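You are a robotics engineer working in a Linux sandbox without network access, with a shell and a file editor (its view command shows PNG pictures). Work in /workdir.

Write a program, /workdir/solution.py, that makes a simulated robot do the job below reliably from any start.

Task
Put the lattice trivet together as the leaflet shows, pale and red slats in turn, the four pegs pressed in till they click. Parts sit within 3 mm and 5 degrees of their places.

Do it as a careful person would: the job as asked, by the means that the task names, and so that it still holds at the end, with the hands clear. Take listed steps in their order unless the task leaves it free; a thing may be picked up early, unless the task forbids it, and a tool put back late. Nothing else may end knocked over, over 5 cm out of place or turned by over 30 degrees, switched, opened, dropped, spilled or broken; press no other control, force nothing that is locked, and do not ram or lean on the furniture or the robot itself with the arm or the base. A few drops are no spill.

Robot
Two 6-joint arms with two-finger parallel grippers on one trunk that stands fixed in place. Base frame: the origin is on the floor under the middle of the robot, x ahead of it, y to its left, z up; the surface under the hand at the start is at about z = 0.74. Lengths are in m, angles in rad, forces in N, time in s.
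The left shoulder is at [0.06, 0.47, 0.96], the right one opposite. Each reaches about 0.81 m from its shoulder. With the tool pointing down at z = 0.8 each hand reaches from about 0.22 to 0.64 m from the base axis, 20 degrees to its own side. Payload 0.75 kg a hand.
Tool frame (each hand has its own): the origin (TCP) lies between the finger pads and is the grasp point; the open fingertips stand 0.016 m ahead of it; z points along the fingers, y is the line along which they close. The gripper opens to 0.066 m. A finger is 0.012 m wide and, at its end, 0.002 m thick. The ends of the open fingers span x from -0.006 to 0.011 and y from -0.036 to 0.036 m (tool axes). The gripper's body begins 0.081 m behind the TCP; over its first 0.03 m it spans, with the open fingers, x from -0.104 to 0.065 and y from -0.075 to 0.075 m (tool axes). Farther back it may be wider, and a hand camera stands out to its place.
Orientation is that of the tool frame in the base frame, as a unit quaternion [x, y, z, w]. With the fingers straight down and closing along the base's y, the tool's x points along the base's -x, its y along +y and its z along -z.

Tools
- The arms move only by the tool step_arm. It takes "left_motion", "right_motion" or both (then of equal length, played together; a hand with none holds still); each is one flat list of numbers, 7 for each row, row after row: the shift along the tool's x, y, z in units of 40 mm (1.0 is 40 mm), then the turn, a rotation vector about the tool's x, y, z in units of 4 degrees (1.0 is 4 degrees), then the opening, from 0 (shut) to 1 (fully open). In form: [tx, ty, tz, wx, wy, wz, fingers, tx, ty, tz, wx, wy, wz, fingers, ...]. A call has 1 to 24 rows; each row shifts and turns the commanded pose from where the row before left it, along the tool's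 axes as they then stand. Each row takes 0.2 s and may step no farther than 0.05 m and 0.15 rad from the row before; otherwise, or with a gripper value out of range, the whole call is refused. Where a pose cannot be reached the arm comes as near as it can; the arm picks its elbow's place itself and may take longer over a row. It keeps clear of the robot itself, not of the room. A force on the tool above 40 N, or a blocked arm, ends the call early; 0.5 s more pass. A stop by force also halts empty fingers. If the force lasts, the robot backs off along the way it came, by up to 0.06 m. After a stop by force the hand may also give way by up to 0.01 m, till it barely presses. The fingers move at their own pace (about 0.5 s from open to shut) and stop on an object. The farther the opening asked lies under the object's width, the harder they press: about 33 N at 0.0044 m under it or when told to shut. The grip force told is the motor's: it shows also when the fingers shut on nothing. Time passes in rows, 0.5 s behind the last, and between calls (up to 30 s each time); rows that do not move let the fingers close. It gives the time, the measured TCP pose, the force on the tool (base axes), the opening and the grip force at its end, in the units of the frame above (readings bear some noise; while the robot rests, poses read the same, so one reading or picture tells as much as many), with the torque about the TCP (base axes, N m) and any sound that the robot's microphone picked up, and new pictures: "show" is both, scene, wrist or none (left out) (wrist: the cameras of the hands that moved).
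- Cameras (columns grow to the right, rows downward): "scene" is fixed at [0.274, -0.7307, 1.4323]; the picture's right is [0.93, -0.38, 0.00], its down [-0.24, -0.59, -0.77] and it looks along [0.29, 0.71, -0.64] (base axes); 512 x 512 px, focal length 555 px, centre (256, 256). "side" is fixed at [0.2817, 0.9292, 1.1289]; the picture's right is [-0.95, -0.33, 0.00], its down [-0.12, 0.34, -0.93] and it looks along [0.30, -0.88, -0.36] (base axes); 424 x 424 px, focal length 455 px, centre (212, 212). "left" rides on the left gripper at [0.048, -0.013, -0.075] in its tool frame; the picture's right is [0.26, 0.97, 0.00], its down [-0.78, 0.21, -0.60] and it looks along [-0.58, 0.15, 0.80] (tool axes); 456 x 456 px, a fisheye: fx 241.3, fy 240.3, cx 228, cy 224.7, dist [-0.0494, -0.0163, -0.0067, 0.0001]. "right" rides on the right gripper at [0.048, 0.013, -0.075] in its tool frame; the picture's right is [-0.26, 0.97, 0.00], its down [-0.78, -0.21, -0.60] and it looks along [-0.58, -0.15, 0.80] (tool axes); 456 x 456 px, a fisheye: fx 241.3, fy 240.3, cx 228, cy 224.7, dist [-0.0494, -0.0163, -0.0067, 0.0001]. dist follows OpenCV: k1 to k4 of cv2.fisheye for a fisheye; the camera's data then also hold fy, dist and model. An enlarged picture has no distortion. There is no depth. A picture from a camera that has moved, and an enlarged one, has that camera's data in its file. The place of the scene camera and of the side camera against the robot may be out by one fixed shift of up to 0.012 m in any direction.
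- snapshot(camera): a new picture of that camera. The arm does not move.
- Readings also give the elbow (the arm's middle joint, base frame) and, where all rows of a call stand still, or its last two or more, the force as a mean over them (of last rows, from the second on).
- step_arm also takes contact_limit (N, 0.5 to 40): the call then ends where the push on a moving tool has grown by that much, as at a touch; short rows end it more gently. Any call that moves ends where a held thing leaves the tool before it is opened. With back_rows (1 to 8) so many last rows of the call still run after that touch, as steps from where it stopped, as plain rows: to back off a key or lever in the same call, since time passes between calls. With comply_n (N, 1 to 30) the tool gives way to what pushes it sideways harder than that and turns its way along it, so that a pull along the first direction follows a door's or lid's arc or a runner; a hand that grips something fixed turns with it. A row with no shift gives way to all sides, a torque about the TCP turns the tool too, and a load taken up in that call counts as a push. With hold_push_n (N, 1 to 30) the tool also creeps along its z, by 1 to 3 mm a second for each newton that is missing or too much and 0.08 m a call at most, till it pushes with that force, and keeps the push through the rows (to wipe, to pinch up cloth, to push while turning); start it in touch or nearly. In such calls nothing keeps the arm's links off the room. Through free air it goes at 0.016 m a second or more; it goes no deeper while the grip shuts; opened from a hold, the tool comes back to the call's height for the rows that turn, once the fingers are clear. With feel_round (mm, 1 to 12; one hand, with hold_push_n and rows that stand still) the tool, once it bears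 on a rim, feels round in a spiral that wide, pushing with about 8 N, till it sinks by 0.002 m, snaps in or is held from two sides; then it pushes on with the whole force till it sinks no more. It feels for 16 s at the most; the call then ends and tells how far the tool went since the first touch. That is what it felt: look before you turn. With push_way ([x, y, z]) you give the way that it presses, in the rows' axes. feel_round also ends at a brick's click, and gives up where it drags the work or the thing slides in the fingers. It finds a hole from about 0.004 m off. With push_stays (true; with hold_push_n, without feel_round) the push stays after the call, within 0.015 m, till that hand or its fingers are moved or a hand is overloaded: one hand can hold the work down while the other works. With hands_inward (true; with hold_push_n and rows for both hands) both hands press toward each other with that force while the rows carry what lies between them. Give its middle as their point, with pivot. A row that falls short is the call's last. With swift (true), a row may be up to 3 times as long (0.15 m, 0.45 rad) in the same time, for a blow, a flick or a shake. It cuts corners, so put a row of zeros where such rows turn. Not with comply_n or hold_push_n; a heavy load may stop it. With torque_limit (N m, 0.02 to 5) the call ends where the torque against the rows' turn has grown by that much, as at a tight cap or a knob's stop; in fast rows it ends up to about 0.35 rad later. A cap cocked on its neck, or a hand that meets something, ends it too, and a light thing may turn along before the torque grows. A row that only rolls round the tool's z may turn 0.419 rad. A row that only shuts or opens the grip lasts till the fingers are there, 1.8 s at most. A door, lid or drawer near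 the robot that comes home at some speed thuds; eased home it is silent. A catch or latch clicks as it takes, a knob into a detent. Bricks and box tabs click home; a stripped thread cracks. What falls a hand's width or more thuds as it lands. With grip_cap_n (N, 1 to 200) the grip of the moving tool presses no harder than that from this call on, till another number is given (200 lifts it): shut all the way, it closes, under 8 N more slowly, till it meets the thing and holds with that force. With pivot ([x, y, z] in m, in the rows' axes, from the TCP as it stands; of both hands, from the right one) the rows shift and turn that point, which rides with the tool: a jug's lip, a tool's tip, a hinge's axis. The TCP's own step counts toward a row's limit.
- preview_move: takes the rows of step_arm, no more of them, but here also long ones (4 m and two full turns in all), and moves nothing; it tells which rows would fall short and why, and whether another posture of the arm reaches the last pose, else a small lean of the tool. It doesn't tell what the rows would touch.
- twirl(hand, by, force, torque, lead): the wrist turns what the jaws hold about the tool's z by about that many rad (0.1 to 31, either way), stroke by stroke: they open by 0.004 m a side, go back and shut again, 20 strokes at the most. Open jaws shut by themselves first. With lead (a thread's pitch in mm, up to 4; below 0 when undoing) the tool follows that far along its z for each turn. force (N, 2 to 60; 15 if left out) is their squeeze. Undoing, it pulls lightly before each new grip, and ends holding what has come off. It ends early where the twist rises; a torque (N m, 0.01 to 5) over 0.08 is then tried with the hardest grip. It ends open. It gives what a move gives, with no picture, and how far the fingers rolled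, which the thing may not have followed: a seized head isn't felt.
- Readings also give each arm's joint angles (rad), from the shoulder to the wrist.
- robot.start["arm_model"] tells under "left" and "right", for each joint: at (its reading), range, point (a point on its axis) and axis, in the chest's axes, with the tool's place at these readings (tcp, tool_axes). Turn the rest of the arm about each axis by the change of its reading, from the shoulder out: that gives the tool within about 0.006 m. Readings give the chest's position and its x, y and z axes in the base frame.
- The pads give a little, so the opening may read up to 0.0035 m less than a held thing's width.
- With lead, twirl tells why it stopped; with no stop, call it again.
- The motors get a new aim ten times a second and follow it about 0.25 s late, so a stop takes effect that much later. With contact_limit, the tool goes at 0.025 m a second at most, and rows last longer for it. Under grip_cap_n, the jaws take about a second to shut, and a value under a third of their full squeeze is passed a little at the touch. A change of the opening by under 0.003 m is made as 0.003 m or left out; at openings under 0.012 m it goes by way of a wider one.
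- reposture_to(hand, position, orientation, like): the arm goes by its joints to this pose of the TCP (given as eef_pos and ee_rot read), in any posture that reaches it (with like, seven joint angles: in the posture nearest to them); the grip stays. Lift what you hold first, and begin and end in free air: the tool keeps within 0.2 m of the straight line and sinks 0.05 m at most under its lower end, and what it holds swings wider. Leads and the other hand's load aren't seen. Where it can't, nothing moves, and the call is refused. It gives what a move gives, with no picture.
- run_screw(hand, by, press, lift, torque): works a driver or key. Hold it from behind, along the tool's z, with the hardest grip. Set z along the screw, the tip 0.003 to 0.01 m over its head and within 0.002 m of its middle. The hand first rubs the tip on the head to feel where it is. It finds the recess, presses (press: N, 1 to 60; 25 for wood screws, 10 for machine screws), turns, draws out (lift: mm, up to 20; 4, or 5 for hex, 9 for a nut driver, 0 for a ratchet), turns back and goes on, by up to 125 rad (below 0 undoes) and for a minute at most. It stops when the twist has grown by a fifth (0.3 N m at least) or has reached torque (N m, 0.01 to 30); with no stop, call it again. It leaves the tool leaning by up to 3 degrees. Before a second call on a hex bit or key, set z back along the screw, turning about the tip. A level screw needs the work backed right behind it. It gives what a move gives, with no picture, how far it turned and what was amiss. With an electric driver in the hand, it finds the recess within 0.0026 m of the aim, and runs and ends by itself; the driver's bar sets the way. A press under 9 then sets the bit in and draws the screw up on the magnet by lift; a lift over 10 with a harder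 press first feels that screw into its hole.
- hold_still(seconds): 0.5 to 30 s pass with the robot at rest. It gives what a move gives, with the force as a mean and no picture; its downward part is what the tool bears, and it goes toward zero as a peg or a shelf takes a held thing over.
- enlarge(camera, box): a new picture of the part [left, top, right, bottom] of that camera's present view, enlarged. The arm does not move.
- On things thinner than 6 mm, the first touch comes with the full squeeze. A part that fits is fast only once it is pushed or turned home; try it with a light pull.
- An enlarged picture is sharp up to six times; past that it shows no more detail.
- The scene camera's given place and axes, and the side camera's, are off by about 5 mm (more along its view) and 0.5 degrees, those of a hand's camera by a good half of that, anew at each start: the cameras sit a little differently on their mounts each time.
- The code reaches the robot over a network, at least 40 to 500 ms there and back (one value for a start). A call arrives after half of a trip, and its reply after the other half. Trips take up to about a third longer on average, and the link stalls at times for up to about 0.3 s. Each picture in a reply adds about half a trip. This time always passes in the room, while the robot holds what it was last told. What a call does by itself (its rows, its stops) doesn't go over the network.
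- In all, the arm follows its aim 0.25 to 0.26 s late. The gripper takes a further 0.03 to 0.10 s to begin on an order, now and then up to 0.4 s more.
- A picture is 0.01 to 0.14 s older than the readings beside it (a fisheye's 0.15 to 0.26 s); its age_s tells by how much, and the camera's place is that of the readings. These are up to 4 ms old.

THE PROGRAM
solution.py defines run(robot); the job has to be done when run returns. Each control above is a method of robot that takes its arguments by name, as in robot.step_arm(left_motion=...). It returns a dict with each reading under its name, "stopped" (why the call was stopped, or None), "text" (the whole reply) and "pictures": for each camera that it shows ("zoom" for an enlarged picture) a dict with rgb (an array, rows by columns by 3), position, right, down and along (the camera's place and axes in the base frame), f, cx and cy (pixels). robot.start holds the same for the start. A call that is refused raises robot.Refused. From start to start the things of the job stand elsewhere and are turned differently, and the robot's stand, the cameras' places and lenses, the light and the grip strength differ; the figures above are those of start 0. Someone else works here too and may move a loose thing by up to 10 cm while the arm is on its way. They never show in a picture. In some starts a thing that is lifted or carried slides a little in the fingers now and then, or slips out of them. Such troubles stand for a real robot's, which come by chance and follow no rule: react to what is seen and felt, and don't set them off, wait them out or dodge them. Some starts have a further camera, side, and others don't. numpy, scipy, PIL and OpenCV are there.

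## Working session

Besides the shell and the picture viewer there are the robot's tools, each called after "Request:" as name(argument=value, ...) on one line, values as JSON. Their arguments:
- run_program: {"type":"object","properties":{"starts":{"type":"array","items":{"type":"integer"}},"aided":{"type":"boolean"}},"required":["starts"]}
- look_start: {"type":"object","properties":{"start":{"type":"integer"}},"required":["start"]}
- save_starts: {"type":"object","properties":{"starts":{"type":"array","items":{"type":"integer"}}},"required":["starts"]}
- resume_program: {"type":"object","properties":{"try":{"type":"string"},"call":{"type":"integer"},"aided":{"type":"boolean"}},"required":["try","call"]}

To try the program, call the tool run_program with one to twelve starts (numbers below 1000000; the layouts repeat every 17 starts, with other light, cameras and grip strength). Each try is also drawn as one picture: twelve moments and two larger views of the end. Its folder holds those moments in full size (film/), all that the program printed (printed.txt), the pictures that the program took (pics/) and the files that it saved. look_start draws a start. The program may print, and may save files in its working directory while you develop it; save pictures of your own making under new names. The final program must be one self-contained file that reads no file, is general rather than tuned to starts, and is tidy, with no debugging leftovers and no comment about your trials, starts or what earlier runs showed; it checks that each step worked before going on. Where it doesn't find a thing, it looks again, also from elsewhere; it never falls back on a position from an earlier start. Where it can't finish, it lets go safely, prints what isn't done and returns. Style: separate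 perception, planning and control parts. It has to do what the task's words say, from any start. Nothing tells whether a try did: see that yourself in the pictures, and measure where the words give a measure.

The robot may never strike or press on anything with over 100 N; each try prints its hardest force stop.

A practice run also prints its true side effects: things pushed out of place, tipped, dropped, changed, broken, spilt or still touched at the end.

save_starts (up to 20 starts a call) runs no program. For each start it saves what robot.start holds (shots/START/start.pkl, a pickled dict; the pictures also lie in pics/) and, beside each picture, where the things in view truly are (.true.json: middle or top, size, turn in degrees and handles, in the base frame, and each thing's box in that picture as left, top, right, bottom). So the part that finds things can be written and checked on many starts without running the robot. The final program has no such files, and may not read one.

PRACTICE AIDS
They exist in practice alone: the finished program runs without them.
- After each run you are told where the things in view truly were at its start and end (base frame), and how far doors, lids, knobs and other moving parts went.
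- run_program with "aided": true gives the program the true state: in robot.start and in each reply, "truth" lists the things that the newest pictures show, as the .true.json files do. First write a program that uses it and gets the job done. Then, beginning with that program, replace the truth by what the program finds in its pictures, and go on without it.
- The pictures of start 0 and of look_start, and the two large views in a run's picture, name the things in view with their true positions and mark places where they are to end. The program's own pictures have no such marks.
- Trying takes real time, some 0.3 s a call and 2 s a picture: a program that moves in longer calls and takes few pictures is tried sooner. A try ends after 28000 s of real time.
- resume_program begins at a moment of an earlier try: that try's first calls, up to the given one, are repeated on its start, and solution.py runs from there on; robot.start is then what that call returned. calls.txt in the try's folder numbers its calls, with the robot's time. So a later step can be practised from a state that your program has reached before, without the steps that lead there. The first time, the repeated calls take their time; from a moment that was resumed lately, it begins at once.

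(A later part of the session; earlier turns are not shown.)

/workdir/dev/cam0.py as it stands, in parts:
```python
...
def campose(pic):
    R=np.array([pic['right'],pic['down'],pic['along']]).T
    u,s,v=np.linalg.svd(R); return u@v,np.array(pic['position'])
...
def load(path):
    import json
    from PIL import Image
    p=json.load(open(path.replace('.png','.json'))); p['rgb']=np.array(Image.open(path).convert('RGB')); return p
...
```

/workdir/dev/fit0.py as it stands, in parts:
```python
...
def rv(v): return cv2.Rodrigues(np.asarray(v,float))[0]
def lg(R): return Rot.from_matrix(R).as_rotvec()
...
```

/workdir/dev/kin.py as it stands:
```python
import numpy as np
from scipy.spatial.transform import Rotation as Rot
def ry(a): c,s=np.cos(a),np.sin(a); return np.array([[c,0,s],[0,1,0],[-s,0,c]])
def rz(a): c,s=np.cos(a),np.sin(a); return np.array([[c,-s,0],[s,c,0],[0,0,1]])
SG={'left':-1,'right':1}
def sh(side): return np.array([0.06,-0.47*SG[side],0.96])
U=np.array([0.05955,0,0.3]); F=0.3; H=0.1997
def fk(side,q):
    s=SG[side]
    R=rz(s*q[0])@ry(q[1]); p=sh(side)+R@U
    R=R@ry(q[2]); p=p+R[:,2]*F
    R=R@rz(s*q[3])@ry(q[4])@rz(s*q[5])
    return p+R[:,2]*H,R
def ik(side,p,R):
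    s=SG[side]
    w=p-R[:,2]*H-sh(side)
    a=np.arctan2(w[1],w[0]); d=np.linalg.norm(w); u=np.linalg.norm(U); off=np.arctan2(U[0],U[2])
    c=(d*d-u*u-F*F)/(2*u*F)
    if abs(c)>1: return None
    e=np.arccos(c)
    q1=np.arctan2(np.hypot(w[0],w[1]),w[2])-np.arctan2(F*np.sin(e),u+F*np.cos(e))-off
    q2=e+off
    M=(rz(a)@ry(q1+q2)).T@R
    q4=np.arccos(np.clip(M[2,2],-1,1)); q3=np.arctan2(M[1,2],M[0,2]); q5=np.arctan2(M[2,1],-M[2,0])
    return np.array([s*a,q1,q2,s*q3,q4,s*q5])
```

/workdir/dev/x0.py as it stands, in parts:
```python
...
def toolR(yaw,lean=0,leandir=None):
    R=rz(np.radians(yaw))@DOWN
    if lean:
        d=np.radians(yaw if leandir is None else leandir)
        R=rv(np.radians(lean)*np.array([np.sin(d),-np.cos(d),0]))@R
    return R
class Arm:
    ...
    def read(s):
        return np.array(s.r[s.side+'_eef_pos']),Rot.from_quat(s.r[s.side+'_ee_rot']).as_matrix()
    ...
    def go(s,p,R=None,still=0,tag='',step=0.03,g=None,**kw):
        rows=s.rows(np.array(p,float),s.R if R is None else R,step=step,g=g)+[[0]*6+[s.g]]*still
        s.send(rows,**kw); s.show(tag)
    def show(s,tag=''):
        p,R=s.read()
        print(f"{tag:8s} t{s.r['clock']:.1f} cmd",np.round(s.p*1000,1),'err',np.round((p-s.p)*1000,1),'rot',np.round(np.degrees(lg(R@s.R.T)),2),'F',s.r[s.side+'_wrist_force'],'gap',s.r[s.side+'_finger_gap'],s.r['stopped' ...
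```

```bash
cd /workdir; cat > dev/a8.py <<'EOF'
import sys; sys.path.insert(0,'dev')
from cam0 import *
from fit0 import rv,lg
import kin,pickle
np.set_printoptions(precision=2,suppress=True,linewidth=200)
log=[d for d in pickle.load(open('runs/004_start0/log.pkl','rb')) if d['tag']=='frame']
poses=pickle.load(open('dev/poses4.pkl','rb'))
def chain(side,q):
    s=kin.SG[side]; ry,rz=kin.ry,kin.rz
    o=[];a=[]
    p=kin.sh(side); R=rz(s*q[0]); o.append(p);a.append(s*R[:,2]); R=R@ry(q[1]); o.append(p);a.append(R[:,1])
    e=p+R@kin.U; R=R@ry(q[2]); o.append(e);a.append(R[:,1]); w=e+R[:,2]*kin.F
    o.append(w);a.append(s*R[:,2]); R=R@rz(s*q[3])@ry(q[4]); o.append(w);a.append(R[:,1]); o.append(w);a.append(s*R[:,2]); R=R@rz(s*q[5])
    return np.array(o),np.array(a),R
def grav(side,q):
    o,a,R=chain(side,q)
    com=[(1,(o[1]+o[2])/2+0.05*(o[2]-o[1])/0.3,0.8),(2,o[2]+(o[3]-o[2])*0.45,0.75),(5,o[3]+R@np.array([-0.01,0,0.09]),0.75)]
    tau=np.zeros(6)
    for j in range(6):
        for k,c,m in com:
            if k>=j: tau[j]+=a[j]@np.cross(c-o[j],[0,0,-9.81*m])
    return tau
for side in('left','right'):
    ks=[k for k in poses if log[k]['side']==side and k not in(13,15)]
    D=[]
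    for k in ks:
        r=log[k]['r']; p=np.array(r[side+'_eef_pos']); Rq=Rot.from_quat(r[side+'_ee_rot']).as_matrix(); Rc,tc=campose(log[k]['pic'])
        D.append((Rq.T@Rc,Rq.T@(tc-p)))
    Rh=Rot.from_matrix([d[0] for d in D]).mean().as_matrix(); th=np.mean([d[1] for d in D],0); print(side,np.round(Rh.T,4).tolist(),th*1000,np.std([d[1] for d in D],0)*1000)
    Q=[];T=[]
    for k in ks:
        Rc,tc=campose(log[k]['pic']); Rt=Rc@Rh.T; q=kin.ik(side,tc-Rt@th,Rt); Q.append(q); T.append(grav(side,q))
    def model(x,q,tau,mode):
        dq=x[:6]+(x[6:12]*tau if mode>0 else 0)
        p,R=kin.fk(side,q+dq); Rc=R@Rh@rv(x[12:15]); tc=p+R@(th+x[15:18])
        return Rc,tc
    def meas(x,k):
        Rf=rv([x[22],x[23],0])@rv([0,0,np.radians(14)+x[18]]); tf=np.array([.514,.015,.765])+x[19:22]
        R,t=poses[k]; Rt=Rf@R.T; return Rt,tf-Rt@t
    def f(x,mode):
        out=[]
        for k,q,tau in zip(ks,Q,T):
            Rc,tc=model(x,q,tau,mode); Rt,tt=meas(x,k)
            out.append(np.r_[(tt-tc)*1000,np.degrees(lg(Rt@Rc.T))*3])
        return np.r_[np.ravel(out),x[:6]/0.05,x[6:12]/0.1,x[12:15]/0.005,x[15:18]/0.003,x[18]/0.005,x[19:22]/0.0003,x[22:24]/0.0002]
    for mode in(0,1):
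        s=least_squares(f,np.zeros(24),args=(mode,),loss='soft_l1'); r=s.fun[:6*len(ks)].reshape(-1,6)/[1,1,1,3,3,3]
        x=s.x; print(mode,'rms',r.std(0),'dq',x[:6]*1000,'c',x[6:12]*1000,'he',np.degrees(x[12:15]),x[15:18]*1000,'fr',x[18:]*1000)
    for k,q,tau,rr in zip(ks,Q,T,r):
        Rt,tt=meas(x,k); Rtool=Rt@(Rh@rv(x[12:15])).T; qt=kin.ik(side,tt-Rtool@(th+x[15:18]),Rtool)
        if side=='left': print(k,np.round(q,2),np.round(tau[1:5],2),np.round((qt-q-x[:6]-x[6:12]*tau)*1000).astype(int),rr)
EOF
python3 dev/a8.py
```

```text
left [[0.2555, 0.9668, 0.0012], [-0.7756, 0.2057, -0.5968], [-0.5772, 0.1516, 0.8024]] [ 48.12 -12.71 -74.31] [0.31 0.19 0.19]
0 rms [0.67 0.72 0.36 0.17 0.14 0.11] dq [ -8.02   2.03  -5.4    6.57  20.5  -27.55] c [-0.  0.  0. -0. -0.  0.] he [0.14 0.03 0.02] [-0.63  2.07  0.67] fr [ 6.48 -0.23  0.18 -0.07 -0.03 -0.03]
1 rms [0.66 0.72 0.36 0.17 0.14 0.11] dq [ -8.07   3.46   0.88   6.69  19.87 -27.78] c [ 0.   -0.13 -2.22  0.62  7.85 33.97] he [0.13 0.03 0.03] [-0.6   2.07  0.71] fr [ 6.45 -0.19  0.15 -0.07 -0.03 -0.03]
0 [0.65 0.55 1.5  0.07 0.91 1.33] [7.12 2.97 0.03 0.13] [-11   4  -5  22   3 -28] [ 2.42  2.25  0.2  -0.71  0.54 -0.35]
1 [0.76 0.57 1.37 0.01 1.11 0.01] [ 7.34  3.11 -0.01  0.13] [ 0  0  2  1 -3  3] [-0.31 -0.15 -0.43 -0.09  0.03  0.23]
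2 [ 1.04  0.81  0.81 -0.29  1.44 -0.2 ] [8.47 3.33 0.17 0.12] [-1 -2  4  1 -4 -2] [ 0.29  0.26 -0.33 -0.07 -0.01 -0.13]
3 [ 1.05  0.52  1.51 -0.41  0.96 -0.65] [7.04 3.03 0.15 0.12] [-3  0 -1  3 -1 -3] [ 1.15  0.5  -0.02 -0.13  0.09  0.1 ]
4 [ 0.5   0.61  1.24  0.42  1.02 -1.04] [ 7.7   3.31 -0.27  0.18] [ 0  2 -4 -2  3  3] [ 0.19 -0.15  0.01  0.11  0.1   0.05]
5 [0.86 0.42 1.72 0.04 0.63 0.89] [6.5  2.98 0.04 0.28] [ 1 -2  2 -3 -1  3] [-0.56  0.1   0.2   0.04 -0.09  0.01]
6 [ 0.61  0.85  0.7   0.24  1.36 -0.49] [ 8.69  3.41 -0.19  0.21] [  1   7 -13   0   8   4] [ 0.3  -0.91  0.01  0.03  0.14  0.07]
7 [ 0.65  0.57  1.3   0.13  1.06 -0.42] [ 7.49  3.26 -0.1   0.2 ] [-1  1 -3  2  4 -1] [ 0.28  0.1   0.41  0.01  0.15 -0.03]
8 [ 1.    0.76  1.07 -0.08  1.13 -0.13] [8.26 3.28 0.04 0.19] [-2 -1  2  3 -2 -4] [ 0.58  0.53 -0.26 -0.09  0.07 -0.09]
9 [ 0.71  0.81  0.8  -0.27  1.29  0.9 ] [8.56 3.41 0.22 0.2 ] [  2   8 -15  -1  10  -2] [-0.03 -1.46  0.21  0.19  0.06 -0.09]
10 [0.63 0.63 1.38 0.3  0.97 0.68] [ 7.54  3.05 -0.1   0.14] [ 3 -2  4 -5 -5  3] [-1.07 -0.58 -0.59  0.16 -0.23 -0.08]
11 [ 0.99  0.72  1.16 -0.24  1.18  1.47] [7.96 3.12 0.21 0.05] [ 1  3 -6 -1  6 -1] [-0.07 -0.61  0.23  0.17  0.04 -0.04]
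12 [ 0.79  0.72  1.06 -0.21  1.23 -0.33] [8.12 3.3  0.1  0.15] [ 0  3 -6  1  5 -3] [ 0.3  -0.37  0.4   0.06  0.13 -0.07]
14 [ 0.73  0.59  1.62  0.62  0.48 -0.39] [ 7.28  2.95 -0.13  0.25] [ 1 -1  3 -4 -3  4] [-0.54  0.18 -0.21  0.1  -0.07  0.09]
16 [ 1.04  0.58  1.39 -0.31  0.79  0.27] [7.55 3.27 0.13 0.29] [ 0  0  2  0 -2 -3] [ 0.11  0.25 -0.44  0.   -0.01 -0.14]
17 [ 0.56  0.68  1.14  0.39  0.99 -0.85] [ 8.07  3.37 -0.24  0.23] [ 0  0 -1 -3  0  5] [ 0.04 -0.06 -0.02  0.11 -0.02  0.16]
19 [ 1.04  0.83  0.77 -0.1   1.51  0.65] [8.49 3.28 0.11 0.08] [ 0  0 -1 -1  1  0] [ 0.08 -0.01 -0.07  0.05 -0.05  0.  ]
20 [0.85 0.68 1.34 0.12 1.03 0.83] [ 7.68  2.99 -0.01  0.11] [ 1  0 -1  0  2  1] [-0.31 -0.23  0.33  0.05  0.03  0.01]
21 [ 1.09  0.83  0.98 -0.28  1.26  0.67] [8.45 3.22 0.21 0.1 ] [ 0  2 -5  0  5 -2] [ 0.18 -0.19  0.3   0.13  0.06 -0.02]
22 [0.45 0.9  0.74 0.56 1.39 0.79] [ 8.75  3.33 -0.3   0.1 ] [ 3 -1  1 -4 -2  5] [-0.63 -1.44  0.19  0.16 -0.09  0.1 ]
23 [0.92 0.75 1.23 0.06 1.05 0.58] [8.01 3.07 0.01 0.13] [ 0  1 -6  0  4  1] [ 0.63 -0.5   1.05 -0.02  0.01  0.05]
24 [0.86 0.87 0.7  0.29 1.35 0.66] [ 8.76  3.4  -0.14  0.2 ] [-1 -2  6  0 -5 -1] [ 0.13  0.29 -0.49 -0.06 -0.05  0.04]
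25 [ 0.77  0.81  1.08  0.01  1.28 -0.18] [ 8.24  3.09 -0.02  0.05] [ 0  2 -4  2  5  1] [ 0.06 -0.33  0.46  0.02  0.15  0.08]
26 [0.84 0.74 1.1  0.16 1.24 1.32] [ 8.06  3.15 -0.03  0.06] [ 1 -3  5  0 -5  0] [-0.46  0.16  0.06 -0.08 -0.1   0.03]
27 [0.86 0.69 1.25 0.21 1.07 1.27] [ 7.81  3.1  -0.04  0.1 ] [-2  0  1  0  0 -1] [ 0.62  0.81 -0.2   0.03  0.05  0.08]
right [[-0.2563, 0.9666, 0.0012], [-0.7758, -0.2049, -0.5968], [-0.5766, -0.1539, 0.8024]] [ 48.24  12.49 -74.97] [0.34 0.25 0.2 ]
0 rms [0.82 0.51 0.4  0.21 0.2  0.18] dq [ 13.79  -6.49   9.51 -23.69 -23.37  -3.11] c [-0. -0. -0.  0. -0.  0.] he [-0.21  0.45  0.19] [-3.55  2.15  2.98] fr [ 3.16  0.1   0.08  0.06 -0.03  0.01]
1 rms [0.84 0.48 0.38 0.21 0.19 0.18] dq [ 13.71  -6.02  13.76 -23.58 -22.94  -2.79] c [  0.    -0.01  -1.41  -0.91  -3.65 -42.34] he [-0.21  0.45  0.19] [-3.51  2.17  2.83] fr [ 3.04  0.1   0.08  0.05 -0.03  0.01]
```

```bash
cd /workdir; cat dev/x0.py dev/kin.py > solution.py; cat >> solution.py <<'EOF'
def jgo(A,q,still=1,**kw):
    q0=ik(A.side,A.p,A.R); n=max(1,int(np.ceil(np.abs(q-q0).max()/0.06))); rows=[]
    for k in range(1,n+1):
        p,R=fk(A.side,q0+(q-q0)*k/n); rows+=A.rows(p,R,step=0.045,ang=0.14)
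    return rows+[[0]*6+[A.g]]*still
def run(robot):
    L=Arm(robot,'left'); R=Arm(robot,'right')
    rng=np.random.default_rng(2)
    out=[]
    def both(qs,still=1):
        rows=[jgo(A,q,still) for A,q in zip((L,R),qs)]
        n=max(map(len,rows)); rows=[r+[[0]*6+[1]]*(n-len(r)) for r in rows]
        for i in range(0,n,24):
            r=robot.step_arm(left_motion=[float(x) for w in rows[0][i:i+24] for x in w],right_motion=[float(x) for w in rows[1][i:i+24] for x in w])
            if r['stopped']: print(r['stopped'])
        for A,q in zip((L,R),qs):
            A.r=r; out.append(dict(side=A.side,qc=q,q=ik(A.side,*A.read()),F=r[A.side+'_wrist_force'],T=r[A.side+'_torque'],k=kk))
    kk=-1
    both([ik('left',np.array([.35,.35,1.]),toolR(0)),ik('right',np.array([.35,-.35,1.]),toolR(0))])
    for kk in range(22):
        qs=[]
        for A,sg in((L,1),(R,-1)):
            while True:
                p=np.array([rng.uniform(0.3,0.6),sg*rng.uniform(0.18,0.4),rng.uniform(0.90,0.96)])
                q=ik(A.side,p,toolR(sg*rng.uniform(-120,90),rng.uniform(0,35),-sg*20+rng.uniform(-80,80)))
                if q is not None and q[2]>0.6 and q[1]<1.1 and abs(q[5])<2.7 and abs(q[3])<1: break
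            qs.append(q)
        both(qs)
        s=rng.choice([-1,1],6)
        d=s*np.array([.015,.06,.04,.03,.03,.03])
        both([q+d for q in qs]); both(qs)
        if kk%4==0:
            both(qs,3)
    pickle.dump(out,open('log.pkl','wb'))
    L.g=0
    L.go([0.33,0.25,0.85],toolR(-30),still=2)
    L.go([0.33,0.25,0.775],toolR(-30),still=2)
    for i in range(16):
        L.go(L.p-[0,0,0.004],still=2,tag='press')
    L.go([0.33,0.25,0.80],still=2,tag='up')
    L.go([0.33,0.25,0.775],still=2,tag='dn')
    L.go([0.33,0.25,0.72],step=0.005,contact_limit=5,tag='contact'); print(L.r['text'].split('\n')[-3:])
    L.p,L.R=L.read(); L.show('sync')
    L.go(L.p,still=2,tag='still')
    L.go(L.p+[0,0,0.05],still=2,tag='up')
    L.go(L.p+[0,0,-0.035],still=2,tag='dn')
    for n in (10,20,30):
        L.go(L.p,still=8,hold_push_n=n,tag='push'); print(L.r['text'].split('\n')[-2:])
    L.go(L.p+[0,0,0.08],still=2,tag='up')
    L.go(L.p+[0,0,-0.035],still=2,tag='dn')
    L.p=np.array([0.33,0.25,0.85]); L.R=toolR(-30)
    L.r=robot.reposture_to(hand='left',position=list(L.p),orientation=list(Rot.from_matrix(L.R).as_quat())); L.show('repos')
    L.go(L.p+[0,0,0.035],still=2,tag='up')
    L.go(L.p+[0,0,-0.035],still=2,tag='dn')
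EOF
```

```text
(no output)
```

Request:
run_program(starts=[0,9])

```text
start 0: the program ran to its end; ended at 285 s after 122 calls; force stops 3, the hardest at 47 N; side effects: none; picture: runs/005_start0/film.png
truly, at the start (base frame, m): trivet frame middle [0.514, 0.015, 0.752], turned -166.0 degrees; long dark runner middle [0.535, 0.201, 0.76], turned 0.0 degrees; long dark runner middle [0.523, 0.256, 0.76], turned 177.0 degrees; long dark runner middle [0.535, 0.289, 0.76], turned 0.0 degrees; pale slat middle [0.409, -0.301, 0.763], turned -88.0 degrees; red slat middle [0.547, -0.296, 0.763], turned -88.0 degrees; pale slat middle [0.727, -0.32, 0.746], turned -90.0 degrees; red slat middle [0.61, -0.308, 0.763], turned 91.0 degrees; pale slat middle [0.501, -0.298, 0.763], turned -88.0 degrees; end bar middle [0.55, 0.339, 0.756], turned -90.0 degrees; end bar middle [0.654, -0.292, 0.756], turned 2.0 degrees; brass peg middle [0.396, 0.437, 0.747], turned 60.0 degrees; brass peg middle [0.52, 0.395, 0.77], turned 90.0 degrees; brass peg middle [0.736, 0.424, 0.747], turned 30.0 degrees; brass peg middle [0.676, 0.434, 0.747], turned 0.0 degrees; runner board middle [0.55, 0.297, 0.759], turned -90.0 degrees
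truly, at the end (base frame, m): trivet frame middle [0.514, 0.015, 0.752], turned -166.0 degrees; long dark runner middle [0.535, 0.201, 0.76], turned 0.0 degrees; long dark runner middle [0.523, 0.256, 0.76], turned 177.0 degrees; long dark runner middle [0.535, 0.289, 0.76], turned 0.0 degrees; pale slat middle [0.409, -0.301, 0.763], turned -88.0 degrees; red slat middle [0.547, -0.296, 0.763], turned -88.0 degrees; pale slat middle [0.727, -0.32, 0.746], turned -90.0 degrees; red slat middle [0.61, -0.308, 0.763], turned 91.0 degrees; pale slat middle [0.501, -0.298, 0.763], turned -88.0 degrees; end bar middle [0.55, 0.339, 0.756], turned -90.0 degrees; end bar middle [0.654, -0.292, 0.756], turned 2.0 degrees; brass peg middle [0.396, 0.437, 0.747], turned 60.0 degrees; brass peg middle [0.52, 0.395, 0.77], turned 90.0 degrees; brass peg middle [0.736, 0.424, 0.747], turned 30.0 degrees; brass peg middle [0.676, 0.434, 0.747], turned 0.0 degrees; slat board middle [0.544, -0.296, 0.745], turned -88.0 degrees
0.85 -0.96 -0.13] F [-13.2, 10.9, 32.6] gap 0.0003  
up       t262.5 cmd [330. 250. 800.] err [-0.8  1.5 21.8] rot [ 0.14  0.08 -0.13] F [-0.3, -0.3, -4.7] gap 0.0  
dn       t263.8 cmd [330. 250. 775.] err [ 5.5 -2.7 36.7] rot [-1.25 -1.56 -0.02] F [-0.3, -1.2, 2.4] gap 0.0  
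contact  t266.9 cmd [330. 250. 720.] err [ 6.7 -4.1 37.3] rot [-1.11 -1.48 -0.13] F [-0.2, 0.9, 2.0] gap 0.0  
['chest position: [-0.0, -0.0, 0.9599]', 'chest axes: [[1.0, 0.0, 0.0], [0.0, 1.0, 0.0], [0.0, 0.0, 1.0]]', 'stops so far: 2, the hardest at 47 N']
sync     t266.9 cmd [336.7 245.9 757.3] err [0. 0. 0.] rot [0. 0. 0.] F [-0.2, 0.9, 2.0] gap 0.0  
still    t268.2 cmd [336.7 245.9 757.3] err [-0.1  0.  -0.4] rot [0. 0. 0.] F [-1.0, 0.6, 3.5] gap 0.0  
up       t269.8 cmd [336.7 245.9 807.3] err [ -5.9   4.7 -14.3] rot [1.25 1.56 0.  ] F [0.2, 0.2, -5.0] gap 0.0  
dn       t271.2 cmd [336.7 245.9 772.3] err [ 0.7 -1.1  1.6] rot [-0.03 -0.11 -0.03] F [-0.7, 0.0, 2.6] gap 0.0  
push     t273.8 cmd [336.7 245.9 772.3] err [  0.8  -1.1 -16.3] rot [-0.03 -0.11 -0.03] F [-3.9, 2.7, 14.3] gap 0.0  
['chest axes: [[1.0, 0.0, 0.0003], [0.0, 1.0, 0.0001], [-0.0003, -0.0001, 1.0]]', 'stops so far: 2, the hardest at 47 N']
push     t276.2 cmd [336.7 245.9 772.3] err [  0.8  -1.1 -16.3] rot [-0.03 -0.11 -0.03] F [-5.4, 4.2, 18.3] gap 0.0  
['chest axes: [[1.0, 0.0, 0.0003], [0.0, 1.0, 0.0001], [-0.0003, -0.0001, 1.0]]', 'stops so far: 2, the hardest at 47 N']
push     t277.7 cmd [336.7 245.9 772.3] err [  0.7  -1.1 -16.2] rot [-0.11  0.03 -0.03] F [0.3, -0.9, 7.4] gap 0.0 stopped in row 4 (left hand): the force on the tool passed its limit at 44 N (the readings are from after the stop); the commanded pose is now the measured one 
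['stops so far: 3, the hardest at 47 N', 'stopped in row 4 (left hand): the force on the tool passed its limit at 44 N (the readings are from after the stop); the commanded pose is now the measured one']
up       t279.4 cmd [336.7 245.9 852.3] err [ -3.4   2.8 -24.9] rot [ 0.88  1.07 -0.14] F [0.3, 0.5, -5.2] gap 0.0  
dn       t280.9 cmd [336.7 245.9 817.3] err [ 3.  -2.5 -9.1] rot [-0.68 -0.77 -0.14] F [0.5, -0.5, 2.8] gap 0.0  
repos    t282.0 cmd [330. 250. 850.] err [ -5.3   5.4 -15.1] rot [ 1.42  1.75 -0.02] F [1.6, -0.1, -4.5] gap 0.0  
up       t283.5 cmd [330. 250. 885.] err [ -5.6   5.4 -14.3] rot [ 1.73  2.03 -0.02] F [0.3, 0.8, -4.1] gap 0.0  
dn       t285.1 cmd [330. 250. 850.] err [-0.6  1.2  1.3] rot [ 0.14  0.08 -0.02] F [0.5, -1.5, 2.4] gap 0.0

start 9: the program ran to its end; ended at 296 s after 122 calls; force stops 3, the hardest at 46 N; side effects: none; picture: runs/005_start9/film.png
truly, at the start (base frame, m): trivet frame middle [0.548, 0.012, 0.752], turned 166.0 degrees; long dark runner middle [0.585, 0.201, 0.76], turned 0.0 degrees; long dark runner middle [0.585, 0.245, 0.76], turned 0.0 degrees; long dark runner middle [0.585, 0.289, 0.76], turned 0.0 degrees; pale slat middle [0.524, -0.183, 0.763], turned -8.0 degrees; red slat middle [0.598, -0.295, 0.763], turned -92.0 degrees; pale slat middle [0.5, -0.321, 0.763], turned 78.0 degrees; red slat middle [0.641, -0.315, 0.763], turned 77.0 degrees; pale slat middle [0.552, -0.293, 0.763], turned -92.0 degrees; end bar middle [0.6, 0.339, 0.756], turned -90.0 degrees; end bar middle [0.763, -0.334, 0.755], turned 112.0 degrees; brass peg middle [0.443, 0.445, 0.747], turned 62.0 degrees; brass peg middle [0.57, 0.395, 0.77], turned 90.0 degrees; brass peg middle [0.637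, 0.442, 0.747], turned -146.0 degrees; brass peg middle [0.773, 0.397, 0.752], turned -45.0 degrees; runner board middle [0.6, 0.297, 0.759], turned -90.0 degrees
truly, at the end (base frame, m): trivet frame middle [0.548, 0.012, 0.752], turned 166.0 degrees; long dark runner middle [0.585, 0.201, 0.76], turned 0.0 degrees; long dark runner middle [0.585, 0.245, 0.76], turned 0.0 degrees; long dark runner middle [0.585, 0.289, 0.76], turned 0.0 degrees; pale slat middle [0.524, -0.183, 0.763], turned -8.0 degrees; red slat middle [0.598, -0.295, 0.763], turned -92.0 degrees; pale slat middle [0.5, -0.321, 0.763], turned 78.0 degrees; red slat middle [0.641, -0.315, 0.763], turned 77.0 degrees; pale slat middle [0.552, -0.293, 0.763], turned -92.0 degrees; end bar middle [0.6, 0.339, 0.756], turned -90.0 degrees; end bar middle [0.763, -0.334, 0.755], turned 112.0 degrees; brass peg middle [0.443, 0.445, 0.747], turned 62.0 degrees; brass peg middle [0.57, 0.395, 0.77], turned 90.0 degrees; brass peg middle [0.637, 0.442, 0.747], turned -146.0 degrees; brass peg middle [0.773, 0.397, 0.752], turned -45.0 degrees; slat board middle [0.595, -0.295, 0.745], turned -92.0 degrees
t [-0.3  -1.58 -0.38] F [-10.4, 8.8, 33.8] gap 0.0  
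up       t271.5 cmd [330. 250. 800.] err [ 0.9  4.1 24.7] rot [ 0.69 -0.54 -0.02] F [-0.8, 0.5, -4.6] gap 0.0  
dn       t272.9 cmd [330. 250. 775.] err [ 7.  -1.7 38.9] rot [-0.7  -2.18 -0.13] F [2.3, -0.5, 2.8] gap 0.0  
contact  t276.1 cmd [330. 250. 720.] err [ 8.2 -3.4 39.6] rot [-0.67 -2.07 -0.38] F [0.5, -1.6, 2.9] gap 0.0  
['chest position: [-0.0001, -0.0, 0.9599]', 'chest axes: [[1.0, 0.0, 0.0], [0.0, 1.0, 0.0], [0.0, 0.0, 1.0]]', 'stops so far: 2, the hardest at 46 N']
sync     t276.1 cmd [338.2 246.6 759.6] err [0. 0. 0.] rot [0. 0. 0.] F [0.5, -1.6, 2.9] gap 0.0  
still    t277.5 cmd [338.2 246.6 759.6] err [-0.2  0.3 -0.3] rot [ 0.03  0.11 -0.  ] F [0.4, -0.2, 3.2] gap 0.0  
up       t279.1 cmd [338.2 246.6 809.6] err [ -5.2   5.5 -14.4] rot [1.47 1.5  0.13] F [-0.6, 0.8, -5.1] gap 0.0  
dn       t280.7 cmd [338.2 246.6 774.6] err [ 0.8 -0.5  0.1] rot [0. 0. 0.] F [0.3, -1.1, 2.6] gap 0.0  
push     t283.3 cmd [338.2 246.6 774.6] err [  0.8  -0.2 -17.1] rot [-0.11  0.03 -0.11] F [-0.7, 0.1, 11.2] gap 0.0  
['chest axes: [[1.0, 0.0, 0.0002], [0.0, 1.0, 0.0001], [-0.0002, -0.0001, 1.0]]', 'stops so far: 2, the hardest at 46 N']
push     t285.9 cmd [338.2 246.6 774.6] err [  0.9  -0.2 -17.2] rot [-0.11  0.03 -0.11] F [-4.2, 1.0, 19.5] gap 0.0  
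['chest axes: [[1.0, 0.0, 0.0004], [0.0, 1.0, 0.0001], [-0.0004, -0.0001, 1.0]]', 'stops so far: 2, the hardest at 46 N']
push     t287.6 cmd [338.2 246.6 774.6] err [  0.8  -0.2 -17.1] rot [-0.03 -0.11 -0.11] F [-2.3, 1.3, 8.5] gap 0.0 stopped in row 5 (left hand): the force on the tool passed its limit at 42 N (the readings are from after the stop); the commanded pose is now the measured one 
['stops so far: 3, the hardest at 46 N', 'stopped in row 5 (left hand): the force on the tool passed its limit at 42 N (the readings are from after the stop); the commanded pose is now the measured one']
up       t289.3 cmd [338.2 246.6 854.6] err [ -2.4   3.5 -26.2] rot [1.04 0.79 0.12] F [-0.6, 0.6, -3.6] gap 0.0  
dn       t290.9 cmd [338.2 246.6 819.6] err [  3.   -2.1 -12.4] rot [-0.54 -0.69 -0.15] F [2.3, -0.7, 2.8] gap 0.0  
repos    t292.2 cmd [330. 250. 850.] err [ -5.4   5.5 -15.3] rot [ 1.5   1.61 -0.02] F [-0.2, 0.8, -5.0] gap 0.0  
up       t293.8 cmd [330. 250. 885.] err [ -4.4   4.2 -14.4] rot [1.61 1.59 0.09] F [0.8, 0.7, -4.4] gap 0.0  
dn       t295.4 cmd [330. 250. 850.] err [-0.2  0.4  0.5] rot [ 0.22 -0.06 -0.02] F [1.7, -0.3, 4.2] gap 0.0
```

```bash
cd /workdir; ls runs; cut -c1-260 runs/005_start0/printed.txt
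```

```text
002_start0
003_start0
004_start0
005_start0
005_start9
         t238.4 cmd [330. 250. 850.] err [ 1.8 -2.   0.8] rot [ 0.33 -0.09 -0.49] F [1.8, -2.2, 0.4] gap 0.0  
         t240.1 cmd [330. 250. 775.] err [ 4.4 -4.4  6.7] rot [-0.32 -0.75 -0.27] F [0.9, -0.3, 3.2] gap 0.0  
press    t241.4 cmd [330. 250. 771.] err [ 3.9 -3.7  7.6] rot [-0.32 -0.75 -0.27] F [0.3, -1.5, 2.7] gap 0.0  
press    t242.7 cmd [330. 250. 767.] err [ 4.2 -3.2  7.4] rot [-0.32 -0.75 -0.27] F [0.3, -0.4, 3.7] gap 0.0  
press    t244.0 cmd [330. 250. 763.] err [ 3.6 -2.4  5.6] rot [-0.12 -0.44 -0.27] F [-1.8, 1.3, 3.0] gap 0.0  
press    t245.3 cmd [330. 250. 759.] err [ 4.6 -3.4  6.4] rot [-0.32 -0.74 -0.13] F [1.3, -1.5, 2.9] gap 0.0  
press    t246.7 cmd [330. 250. 755.] err [ 4.5 -3.   5.5] rot [-0.32 -0.74 -0.13] F [1.5, 0.2, 3.1] gap 0.0  
press    t248.0 cmd [330. 250. 751.] err [ 3.8 -2.5  5.8] rot [-0.26 -0.52 -0.27] F [-0.2, -1.6, 2.8] gap 0.0  
press    t249.3 cmd [330. 250. 747.] err [ 4.2 -2.8  8.7] rot [-0.32 -0.74 -0.13] F [-2.5, 2.0, 17.0] gap 0.0  
press    t250.5 cmd [330. 250. 743.] err [ 4.3 -2.8 12.6] rot [-0.43 -0.72 -0.13] F [-7.0, 5.4, 27.1] gap 0.0  
press    t251.8 cmd [330. 250. 739.] err [ 4.4 -3.2 16.9] rot [-0.57 -0.8  -0.13] F [0.3, -0.3, 2.6] gap 0.0 stopped in row 3 (left hand): the force on the tool passed its limit at 47 N (the readings are from after the stop); the commanded pose is now the meas
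press    t253.0 cmd [330. 250. 735.] err [ 4.5 -3.2 20.8] rot [-0.57 -0.8  -0.13] F [-2.2, 1.6, 10.9] gap 0.0  
press    t254.3 cmd [330. 250. 731.] err [ 4.6 -3.1 24.7] rot [-0.71 -0.88 -0.13] F [-5.5, 1.7, 19.3] gap 0.0  
press    t255.6 cmd [330. 250. 727.] err [ 4.7 -3.1 28.6] rot [-0.71 -0.88 -0.13] F [-8.6, 7.3, 30.8] gap 0.0  
press    t256.8 cmd [330. 250. 723.] err [ 4.4 -3.1 32.9] rot [-0.71 -0.88 -0.13] F [-0.6, -0.2, 2.0] gap 0.0 stopped in row 3 (left hand): the force on the tool passed its limit at 47 N (the readings are from after the stop); the commanded pose is now the mea
press    t258.2 cmd [330. 250. 719.] err [ 4.5 -3.1 36.8] rot [-0.71 -0.88 -0.13] F [-1.4, 1.8, 7.8] gap 0.0  
press    t259.5 cmd [330. 250. 715.] err [ 4.7 -3.1 40.7] rot [-0.85 -0.96 -0.13] F [-9.4, 6.3, 22.6] gap 0.0  
press    t260.8 cmd [330. 250. 711.] err [ 4.7 -3.2 44.6] rot [-0.85 -0.96 -0.13] F [-13.2, 10.9, 32.6] gap 0.0003  
up       t262.5 cmd [330. 250. 800.] err [-0.8  1.5 21.8] rot [ 0.14  0.08 -0.13] F [-0.3, -0.3, -4.7] gap 0.0  
dn       t263.8 cmd [330. 250. 775.] err [ 5.5 -2.7 36.7] rot [-1.25 -1.56 -0.02] F [-0.3, -1.2, 2.4] gap 0.0  
contact  t266.9 cmd [330. 250. 720.] err [ 6.7 -4.1 37.3] rot [-1.11 -1.48 -0.13] F [-0.2, 0.9, 2.0] gap 0.0  
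['chest position: [-0.0, -0.0, 0.9599]', 'chest axes: [[1.0, 0.0, 0.0], [0.0, 1.0, 0.0], [0.0, 0.0, 1.0]]', 'stops so far: 2, the hardest at 47 N']
sync     t266.9 cmd [336.7 245.9 757.3] err [0. 0. 0.] rot [0. 0. 0.] F [-0.2, 0.9, 2.0] gap 0.0  
still    t268.2 cmd [336.7 245.9 757.3] err [-0.1  0.  -0.4] rot [0. 0. 0.] F [-1.0, 0.6, 3.5] gap 0.0  
up       t269.8 cmd [336.7 245.9 807.3] err [ -5.9   4.7 -14.3] rot [1.25 1.56 0.  ] F [0.2, 0.2, -5.0] gap 0.0  
dn       t271.2 cmd [336.7 245.9 772.3] err [ 0.7 -1.1  1.6] rot [-0.03 -0.11 -0.03] F [-0.7, 0.0, 2.6] gap 0.0  
push     t273.8 cmd [336.7 245.9 772.3] err [  0.8  -1.1 -16.3] rot [-0.03 -0.11 -0.03] F [-3.9, 2.7, 14.3] gap 0.0  
['chest axes: [[1.0, 0.0, 0.0003], [0.0, 1.0, 0.0001], [-0.0003, -0.0001, 1.0]]', 'stops so far: 2, the hardest at 47 N']
push     t276.2 cmd [336.7 245.9 772.3] err [  0.8  -1.1 -16.3] rot [-0.03 -0.11 -0.03] F [-5.4, 4.2, 18.3] gap 0.0  
['chest axes: [[1.0, 0.0, 0.0003], [0.0, 1.0, 0.0001], [-0.0003, -0.0001, 1.0]]', 'stops so far: 2, the hardest at 47 N']
push     t277.7 cmd [336.7 245.9 772.3] err [  0.7  -1.1 -16.2] rot [-0.11  0.03 -0.03] F [0.3, -0.9, 7.4] gap 0.0 stopped in row 4 (left hand): the force on the tool passed its limit at 44 N (the readings are from after the stop); the commanded pose is now th
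['stops so far: 3, the hardest at 47 N', 'stopped in row 4 (left hand): the force on the tool passed its limit at 44 N (the readings are from after the stop); the commanded pose is now the measured one']
up       t279.4 cmd [336.7 245.9 852.3] err [ -3.4   2.8 -24.9] rot [ 0.88  1.07 -0.14] F [0.3, 0.5, -5.2] gap 0.0  
dn       t280.9 cmd [336.7 245.9 817.3] err [ 3.  -2.5 -9.1] rot [-0.68 -0.77 -0.14] F [0.5, -0.5, 2.8] gap 0.0  
repos    t282.0 cmd [330. 250. 850.] err [ -5.3   5.4 -15.1] rot [ 1.42  1.75 -0.02] F [1.6, -0.1, -4.5] gap 0.0  
up       t283.5 cmd [330. 250. 885.] err [ -5.6   5.4 -14.3] rot [ 1.73  2.03 -0.02] F [0.3, 0.8, -4.1] gap 0.0  
dn       t285.1 cmd [330. 250. 850.] err [-0.6  1.2  1.3] rot [ 0.14  0.08 -0.02] F [0.5, -1.5, 2.4] gap 0.0  
```

```bash
cd /workdir; cat > dev/a9.py <<'EOF'
import sys; sys.path.insert(0,'dev')
import kin,pickle,numpy as np
import matplotlib
EOF
python3 -c "import matplotlib" ; cat > dev/a9.py <<'EOF'
import sys; sys.path.insert(0,'dev')
import kin,pickle,numpy as np
np.set_printoptions(precision=1,suppress=True,linewidth=200)
src=open('dev/a8.py').read(); exec(src[src.index('def chain'):src.index("for side in('left'")])
for run in('005_start0','005_start9'):
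  for side in('left','right'):
    log=[d for d in pickle.load(open(f'runs/{run}/log.pkl','rb')) if d['side']==side]
    E=[];S=[];T=[];Q=[]
    for a,b in zip(log,log[1:]):
        dq=b['qc']-a['qc']; e=(b['q']-b['qc'])*1000
        if not dq.any():
            if run=='005_start0' and side=='left': print('still',e-(a['q']-a['qc'])*1000)
            continue
        E.append(e);S.append(np.sign(dq)*(np.abs(b['q']-a['q'])>0.004));T.append(grav(side,b['q']));Q.append(b['q'])
    E,S,T,Q=map(np.array,(E,S,T,Q))
    print(run,side)
    for j in range(6):
        o=''
        for s in(1,-1):
            m=S[:,j]==s; A=np.c_[np.ones(m.sum()),T[m,j]]; x=np.linalg.lstsq(A,E[m,j],rcond=1e-6)[0]
            o+=f'  s{s:+d} n{m.sum()} mean {E[m,j].mean():.1f} sd {E[m,j].std():.1f} fit {x} res {(E[m,j]-A@x).std():.1f}'
        print(j,o)
    if run=='005_start0' and side=='left':
        for e,s,t,q in list(zip(E,S,T,Q))[:24]: print(e,s.astype(int),t[1:3],q[2].round(2))
EOF
python3 dev/a9.py
```

```text
still [-0.3  0.1 -0.7 -0.  -1.6 -0.1]
still [-0.4 -0.8  1.2 -0.  -0.3 -0.4]
still [-1.  -2.6  0.3  2.5 -2.1 -2.2]
still [ 0.3 -0.8  0.7 -0.   0.2 -1. ]
still [-0.3  0.8 -1.6  0.   0.9 -0.3]
still [ 0.2 -0.7  0.6 -0.   0.2  0.2]
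005_start0 left
0   s+1 n36 mean -3.2 sd 3.5 fit [-3.2  0. ] res 3.5  s-1 n30 mean 0.4 sd 3.1 fit [0.4 0. ] res 3.1
1   s+1 n35 mean -9.0 sd 5.5 fit [-26.3   2.9] res 3.4  s-1 n31 mean 27.6 sd 10.1 fit [-6.1  6. ] res 3.5
2   s+1 n32 mean -9.3 sd 5.9 fit [ 29.7 -12.9] res 5.5  s-1 n34 mean 2.6 sd 7.7 fit [ 72.2 -22.6] res 6.7
3   s+1 n31 mean 1.2 sd 5.3 fit [  0.6 -10.4] res 5.2  s-1 n34 mean 3.7 sd 5.3 fit [  3.7 -22.5] res 4.7
4   s+1 n33 mean 1.1 sd 5.4 fit [ 1.9 -9.4] res 5.4  s-1 n32 mean 9.4 sd 4.9 fit [ 6.4 27.8] res 4.5
5   s+1 n34 mean -5.6 sd 5.4 fit [-5.6 56.9] res 5.3  s-1 n32 mean 2.1 sd 5.4 fit [  2.  -43.9] res 5.3
[  5.3 -14.1  -1.4  -6.6   4.8  10.2] [ 1  1  1 -1 -1 -1] [4.5 3.1] 1.93
[  6.3  17.4   2.5 -10.8  -4.7  17.4] [ 1 -1  1  1  1 -1] [4.3 3.1] 1.98
[  8.8 -16.9  13.3  -7.9   6.8   5.8] [-1  1 -1 -1 -1  1] [4.5 3.1] 1.95
[ 0.6 -9.6  5.7  4.5 -4.4 -3.3] [-1  1 -1  1  1  1] [5.8 3.2] 1.64
[ -4.5  -6.9 -10.8  13.    7.1  -6.4] [ 1  1  1 -1 -1 -1] [6. 3.] 1.67
[ -3.1  24.7   9.2   7.4  -0.6 -10.6] [-1 -1 -1  1  1  1] [5.9 3.1] 1.65
[ -5.5  10.6  -3.    9.3   6.5 -10.2] [ 1 -1  1  1 -1  1] [2.7 3.1] 2.32
[  1.  -16.6   9.    3.3  10.1   0.6] [-1  1 -1 -1 -1  1] [2.9 3.1] 2.29
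[-5.5 15.9 -4.7 12.8 -4.7 -5.5] [ 1 -1  1  1  1 -1] [2.7 3.1] 2.32
[ -5.8 -12.4   7.4   4.5  -3.    2.2] [ 1  1 -1 -1  1 -1] [5.1 2.9] 1.86
[  2.6 -17.2  -6.8   3.2   6.    3.3] [-1  1  1 -1 -1 -1] [5.2 2.8] 1.89
[ 3.  18.3  8.5 -0.1  2.5  2. ] [ 1 -1 -1  1  1  1] [5.2 2.8] 1.86
[ 3.4 21.3  9.1 -5.6 -4.9  0.5] [ 1 -1 -1  0  1  1] [5.2 3. ] 1.81
[ 3.3 -9.3  5.2 -6.7  0.5  7. ] [ 1  1 -1  1  1  1] [5.3 3. ] 1.76
[ 3.5 26.7 -8.1 -0.7  3.3  4.2] [-1 -1  1 -1 -1 -1] [5.2 3. ] 1.79
[-1.1 -7.2 -1.3  3.6  6.1 -5.8] [-1  1  1  1 -1  1] [5.4 2.9] 1.8
[ -2.8 -12.9   0.4  11.3  -8.6  -3. ] [ 1  1  1 -1  1 -1] [5.5 2.7] 1.84
[ -2.6  27.1  10.1   8.3   2.7 -11.5] [-1 -1 -1  1 -1  1] [5.5 2.8] 1.81
[-1.6 -4.   1.2  2.9  3.8  4.1] [ 1  1 -1 -1  1 -1] [7.8 3.3] 1.09
[ 2.7 -9.9  9.2  3.9 -3.5 -6. ] [-1  1 -1 -1  1  1] [8.  3.3] 1.06
[ -2.9  40.7 -13.3   1.6  15.6   1.6] [ 1 -1  1  1 -1 -1] [8.  3.3] 1.08
[-3.4 -0.9 -9.4 -3.6 10.  -4.4] [ 1  1 -1  1  1  1] [8.6 3.4] 0.83
[  0.5  42.5 -18.9  -1.    9.1   4.4] [-1 -1  1  1  1  1] [8.5 3.3] 0.86
[-4.  -8.5 -0.1 -0.2 11.1  6.7] [ 1  1 -1 -1 -1 -1] [8.5 3.4] 0.84
005_start0 right
0   s+1 n33 mean -5.4 sd 2.9 fit [-5.4  0. ] res 2.9  s-1 n31 mean 0.1 sd 2.7 fit [0.1 0. ] res 2.7
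1   s+1 n34 mean -16.2 sd 4.7 fit [-24.5   1.6] res 4.1  s-1 n31 mean 18.0 sd 8.4 fit [-4.3  4.9] res 4.1
2   s+1 n31 mean -0.2 sd 6.8 fit [ 8.3 -2.9] res 6.8  s-1 n35 mean 13.8 sd 7.6 fit [31.  -5.6] res 7.6
3   s+1 n32 mean 17.2 sd 10.1 fit [ 15.8 -48.4] res 7.1  s-1 n33 mean 19.1 sd 9.4 fit [ 20.6 -32. ] res 7.5
4   s+1 n31 mean -6.5 sd 5.2 fit [-7.   3.8] res 5.2  s-1 n34 mean -0.3 sd 5.2 fit [-1.2  5.8] res 5.2
5   s+1 n32 mean -10.5 sd 8.6 fit [-10.3 -43.2] res 8.6  s-1 n32 mean -8.4 sd 11.6 fit [ -8.1 173.9] res 11.4
005_start9 left
0   s+1 n36 mean -3.4 sd 2.2 fit [-3.4  0. ] res 2.2  s-1 n28 mean 2.0 sd 1.6 fit [2. 0.] res 1.6
1   s+1 n35 mean -8.0 sd 4.3 fit [-21.3   2.2] res 2.7  s-1 n31 mean 26.6 sd 8.6 fit [-2.4  5.1] res 2.7
2   s+1 n32 mean -10.3 sd 5.9 fit [ 44. -18.] res 5.0  s-1 n34 mean 1.0 sd 5.9 fit [ 66.2 -21.1] res 4.8
3   s+1 n31 mean -3.6 sd 6.1 fit [ -4.3 -12.4] res 5.9  s-1 n34 mean -0.5 sd 4.8 fit [ -0.4 -15.3] res 4.5
4   s+1 n33 mean 0.8 sd 4.3 fit [-1.2 22.5] res 4.0  s-1 n32 mean 8.2 sd 3.7 fit [7.5 6.7] res 3.6
5   s+1 n34 mean -3.3 sd 5.2 fit [ -3.3 -61.8] res 5.1  s-1 n32 mean 4.3 sd 3.8 fit [ 4.5 56.4] res 3.7
005_start9 right
0   s+1 n33 mean -2.7 sd 2.4 fit [-2.7  0. ] res 2.4  s-1 n33 mean 1.4 sd 2.6 fit [1.4 0. ] res 2.6
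1   s+1 n35 mean -13.5 sd 2.2 fit [-17.9   0.8] res 1.8  s-1 n31 mean 17.1 sd 6.8 fit [-2.9  4.4] res 2.0
2   s+1 n31 mean -3.6 sd 2.9 fit [-12.5   3. ] res 2.9  s-1 n35 mean 13.0 sd 3.7 fit [0.4 4.1] res 3.7
3   s+1 n33 mean 14.1 sd 7.4 fit [ 13.5 -30.6] res 5.8  s-1 n33 mean 17.1 sd 6.8 fit [ 18.3 -25.4] res 5.1
4   s+1 n31 mean -4.0 sd 3.4 fit [-5.5 11.9] res 3.1  s-1 n35 mean 2.8 sd 3.7 fit [1.5 8.6] res 3.5
5   s+1 n33 mean -10.1 sd 7.1 fit [-10.3  40.2] res 7.1  s-1 n33 mean -4.2 sd 9.0 fit [-4.1 67.3] res 8.9Traceback (most recent call last):
  File "<string>", line 1, in <module>
    import matplotlib
ModuleNotFoundError: No module named 'matplotlib'
```

```bash
cd /workdir; cat > dev/a9.py <<'EOF'
import sys; sys.path.insert(0,'dev')
import kin,pickle,numpy as np
from fit0 import rv,lg
from scipy.optimize import least_squares
np.set_printoptions(precision=1,suppress=True,linewidth=200)
src=open('dev/a8.py').read(); exec(src[src.index('def chain'):src.index("for side in('left'")])
for run in('005_start0','005_start9'):
  for side in('left','right'):
    log=[d for d in pickle.load(open(f'runs/{run}/log.pkl','rb')) if d['side']==side]
    D=[]
    for a,b in zip(log,log[1:]):
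        dq=b['qc']-a['qc']
        if not dq.any(): continue
        D.append((b['qc'],b['q'],np.sign(dq),grav(side,b['q']),b['k']))
    def f(x):
        out=[]
        for qc,q,s,t,k in D:
            p,R=kin.fk(side,qc); c=np.array([.4,-.2*kin.SG[side],1]); p=rv(x[:3])@(p-c)+c+x[3:6]; R=rv(x[:3])@R
            e=-s*x[6:12]; e[1]+=x[12]+x[13]*t[1]-s[1]*x[14]*t[1]; e[2]+=x[15]; e[4]+=x[16]
            p2,R2=kin.fk(side,q-e); out.append(np.r_[p2-p,lg(R2@R.T)*0.2]*1000)
        return np.ravel(out)
    s=least_squares(f,np.zeros(17),loss='soft_l1'); r=s.fun.reshape(-1,6)/[1,1,1,.2,.2,.2]
    print(run,side,s.x*1000,'rms',r.std(0))
    if run=='005_start0' and side=='left':
        for d,rr in list(zip(D,r))[:21]: print(d[4],rr,d[2].astype(int))
    if run=='005_start0' and side=='right':
        for d,rr in list(zip(D,r))[::3]: print(d[4],rr)
EOF
python3 dev/a9.py
```

```text
005_start0 left [ -8.8 -14.2   0.    0.4   0.3   7.9   2.1   8.4   6.8   1.5   3.4   3.6   6.3   2.9   1.8   3.6   0.3] rms [1.1 1.  1.  2.3 2.8 2.5]
0 [-2.1 -1.  -0.8  1.8 -1.9 -4.1] [ 1  1  1 -1 -1 -1]
0 [-2.6 -0.5 -1.6  0.5 -2.5  0.5] [ 1 -1  1  1  1 -1]
0 [-2.3 -0.  -0.1  2.1 -3.  -0.6] [-1  1 -1 -1 -1  1]
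1 [ 0.6 -0.4  0.1  0.3 -4.5  3.7] [-1  1 -1  1  1  1]
1 [ 0.5 -0.8 -0.3 -3.9  0.  -3.1] [ 1  1  1 -1 -1 -1]
1 [-0.9  0.9  0.8 -1.4 -1.5  0.8] [-1 -1 -1  1  1  1]
2 [-1.3 -0.1 -0.5 -1.7  1.1  1.7] [ 1 -1  1  1 -1  1]
2 [-1.6  0.3 -0.1  2.6  2.9  4.7] [-1  1 -1 -1 -1  1]
2 [-0.1 -0.7 -1.1 -3.7  0.4  1.9] [ 1 -1  1  1  1 -1]
3 [ 0.3  0.6 -0.2 -2.3 -1.   3.6] [ 1  1 -1 -1  1 -1]
3 [-0.1 -0.7  1.8 -2.5 -4.9  0.1] [-1  1  1 -1 -1 -1]
3 [-2.2 -1.6  1.4 -0.5 -0.4  1.2] [ 1 -1 -1  1  1  1]
4 [-1.3 -1.5  0.2 -2.2 -4.2 -2.9] [ 1 -1 -1  1  1  1]
4 [-1.2 -1.3 -0.6  3.   0.   3.1] [ 1  1 -1  1  1  1]
4 [ 0.  -1.  -0.8 -1.6 -0.7 -1.6] [-1 -1  1 -1 -1 -1]
5 [-1.8  0.8 -2.8  3.6  6.5  2.6] [-1  1  1  1 -1  1]
5 [-0.6 -0.5 -0.9 -0.3 -5.9  1.3] [ 1  1  1 -1  1 -1]
5 [-0.1  0.7 -0.9 -0.3 -3.2  1.9] [-1 -1 -1  1 -1  1]
6 [-0.5 -0.5 -1.2  3.3  2.5 -0.5] [ 1  1 -1 -1  1 -1]
6 [-0.8 -0.5 -0.1  1.6 -2.7 -2.5] [-1  1 -1 -1  1  1]
6 [-1.   0.1 -0.4  3.   5.3 -1.9] [ 1 -1  1  1 -1 -1]
005_start0 right [18.3 -7.9 -1.7  0.4  0.9  5.3  2.7 10.1  7.4  2.   3.4  1.8 -7.5  3.2  1.6  8.   1.6] rms [1.  1.1 1.1 2.4 2.5 2.7]
0 [ 0.3 -0.5 -1.5  2.3 -1.6  0.3]
1 [ 0.5 -0.6  0.3  1.3 -0.3 -2.2]
2 [ 1.8 -0.7  1.2 -1.1 -4.  -1.3]
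3 [-0.4 -1.7 -0.1  0.9 -5.4  0.8]
4 [ 0.3 -0.6  0.3 -2.7 -2.9  5.2]
5 [ 0.5  0.4 -0.5 -1.4  2.2 -4.2]
6 [ 1.7  0.8  0.5 -0.8 -1.6  2.3]
7 [ 0.2  0.4 -0.8  0.8 -2.5  3.2]
8 [-1.2 -0.3 -1.5 -1.9  1.7 -2.2]
9 [ 0.3 -0.7 -1.8 -0.8 -0.1  3. ]
10 [ 0.5 -0.1 -1.  -1.2 -1.2 -0.1]
11 [ 1.   0.7  0.5 -0.8 -2.5 -2.9]
12 [ 1.6  3.2  0.   6.  -1.9  0.6]
13 [-0.5  2.4  1.   3.4 -1.6  7.1]
14 [-1.1 -2.1 -0.9  2.1 -0.1 -1.8]
15 [-0.1 -0.3  0.  -1.2  1.9 -2.3]
16 [-0.7 -1.  -0.6 -3.2  0.2 -0.3]
17 [ 1.3 -0.4  1.  -2.5  0.1 -4.2]
18 [ 0.5  0.7  1.  -1.5 -0.4  5.7]
19 [ 0.7 -1.1  1.1 -2.3  0.4 -1. ]
20 [-1.4  1.4  1.3  6.9  3.1 -2.2]
21 [ 0.7  0.4  0.4 -2.1 -1.7 -0.2]
005_start9 left [ -5.  -15.7   0.4   1.    0.1   7.4   2.8   8.1   6.6   2.5   3.9   3.2   4.9   2.8   1.6   4.7  -0.7] rms [0.7 0.6 0.8 2.7 2.9 2.2]
005_start9 right [16.4 -6.8 -0.7 -0.2  1.2  5.8  2.3  7.9  8.9  1.8  3.   3.3 -3.8  3.1  1.8  6.4  0.7] rms [0.5 0.7 0.6 2.3 2.2 2.6]
```

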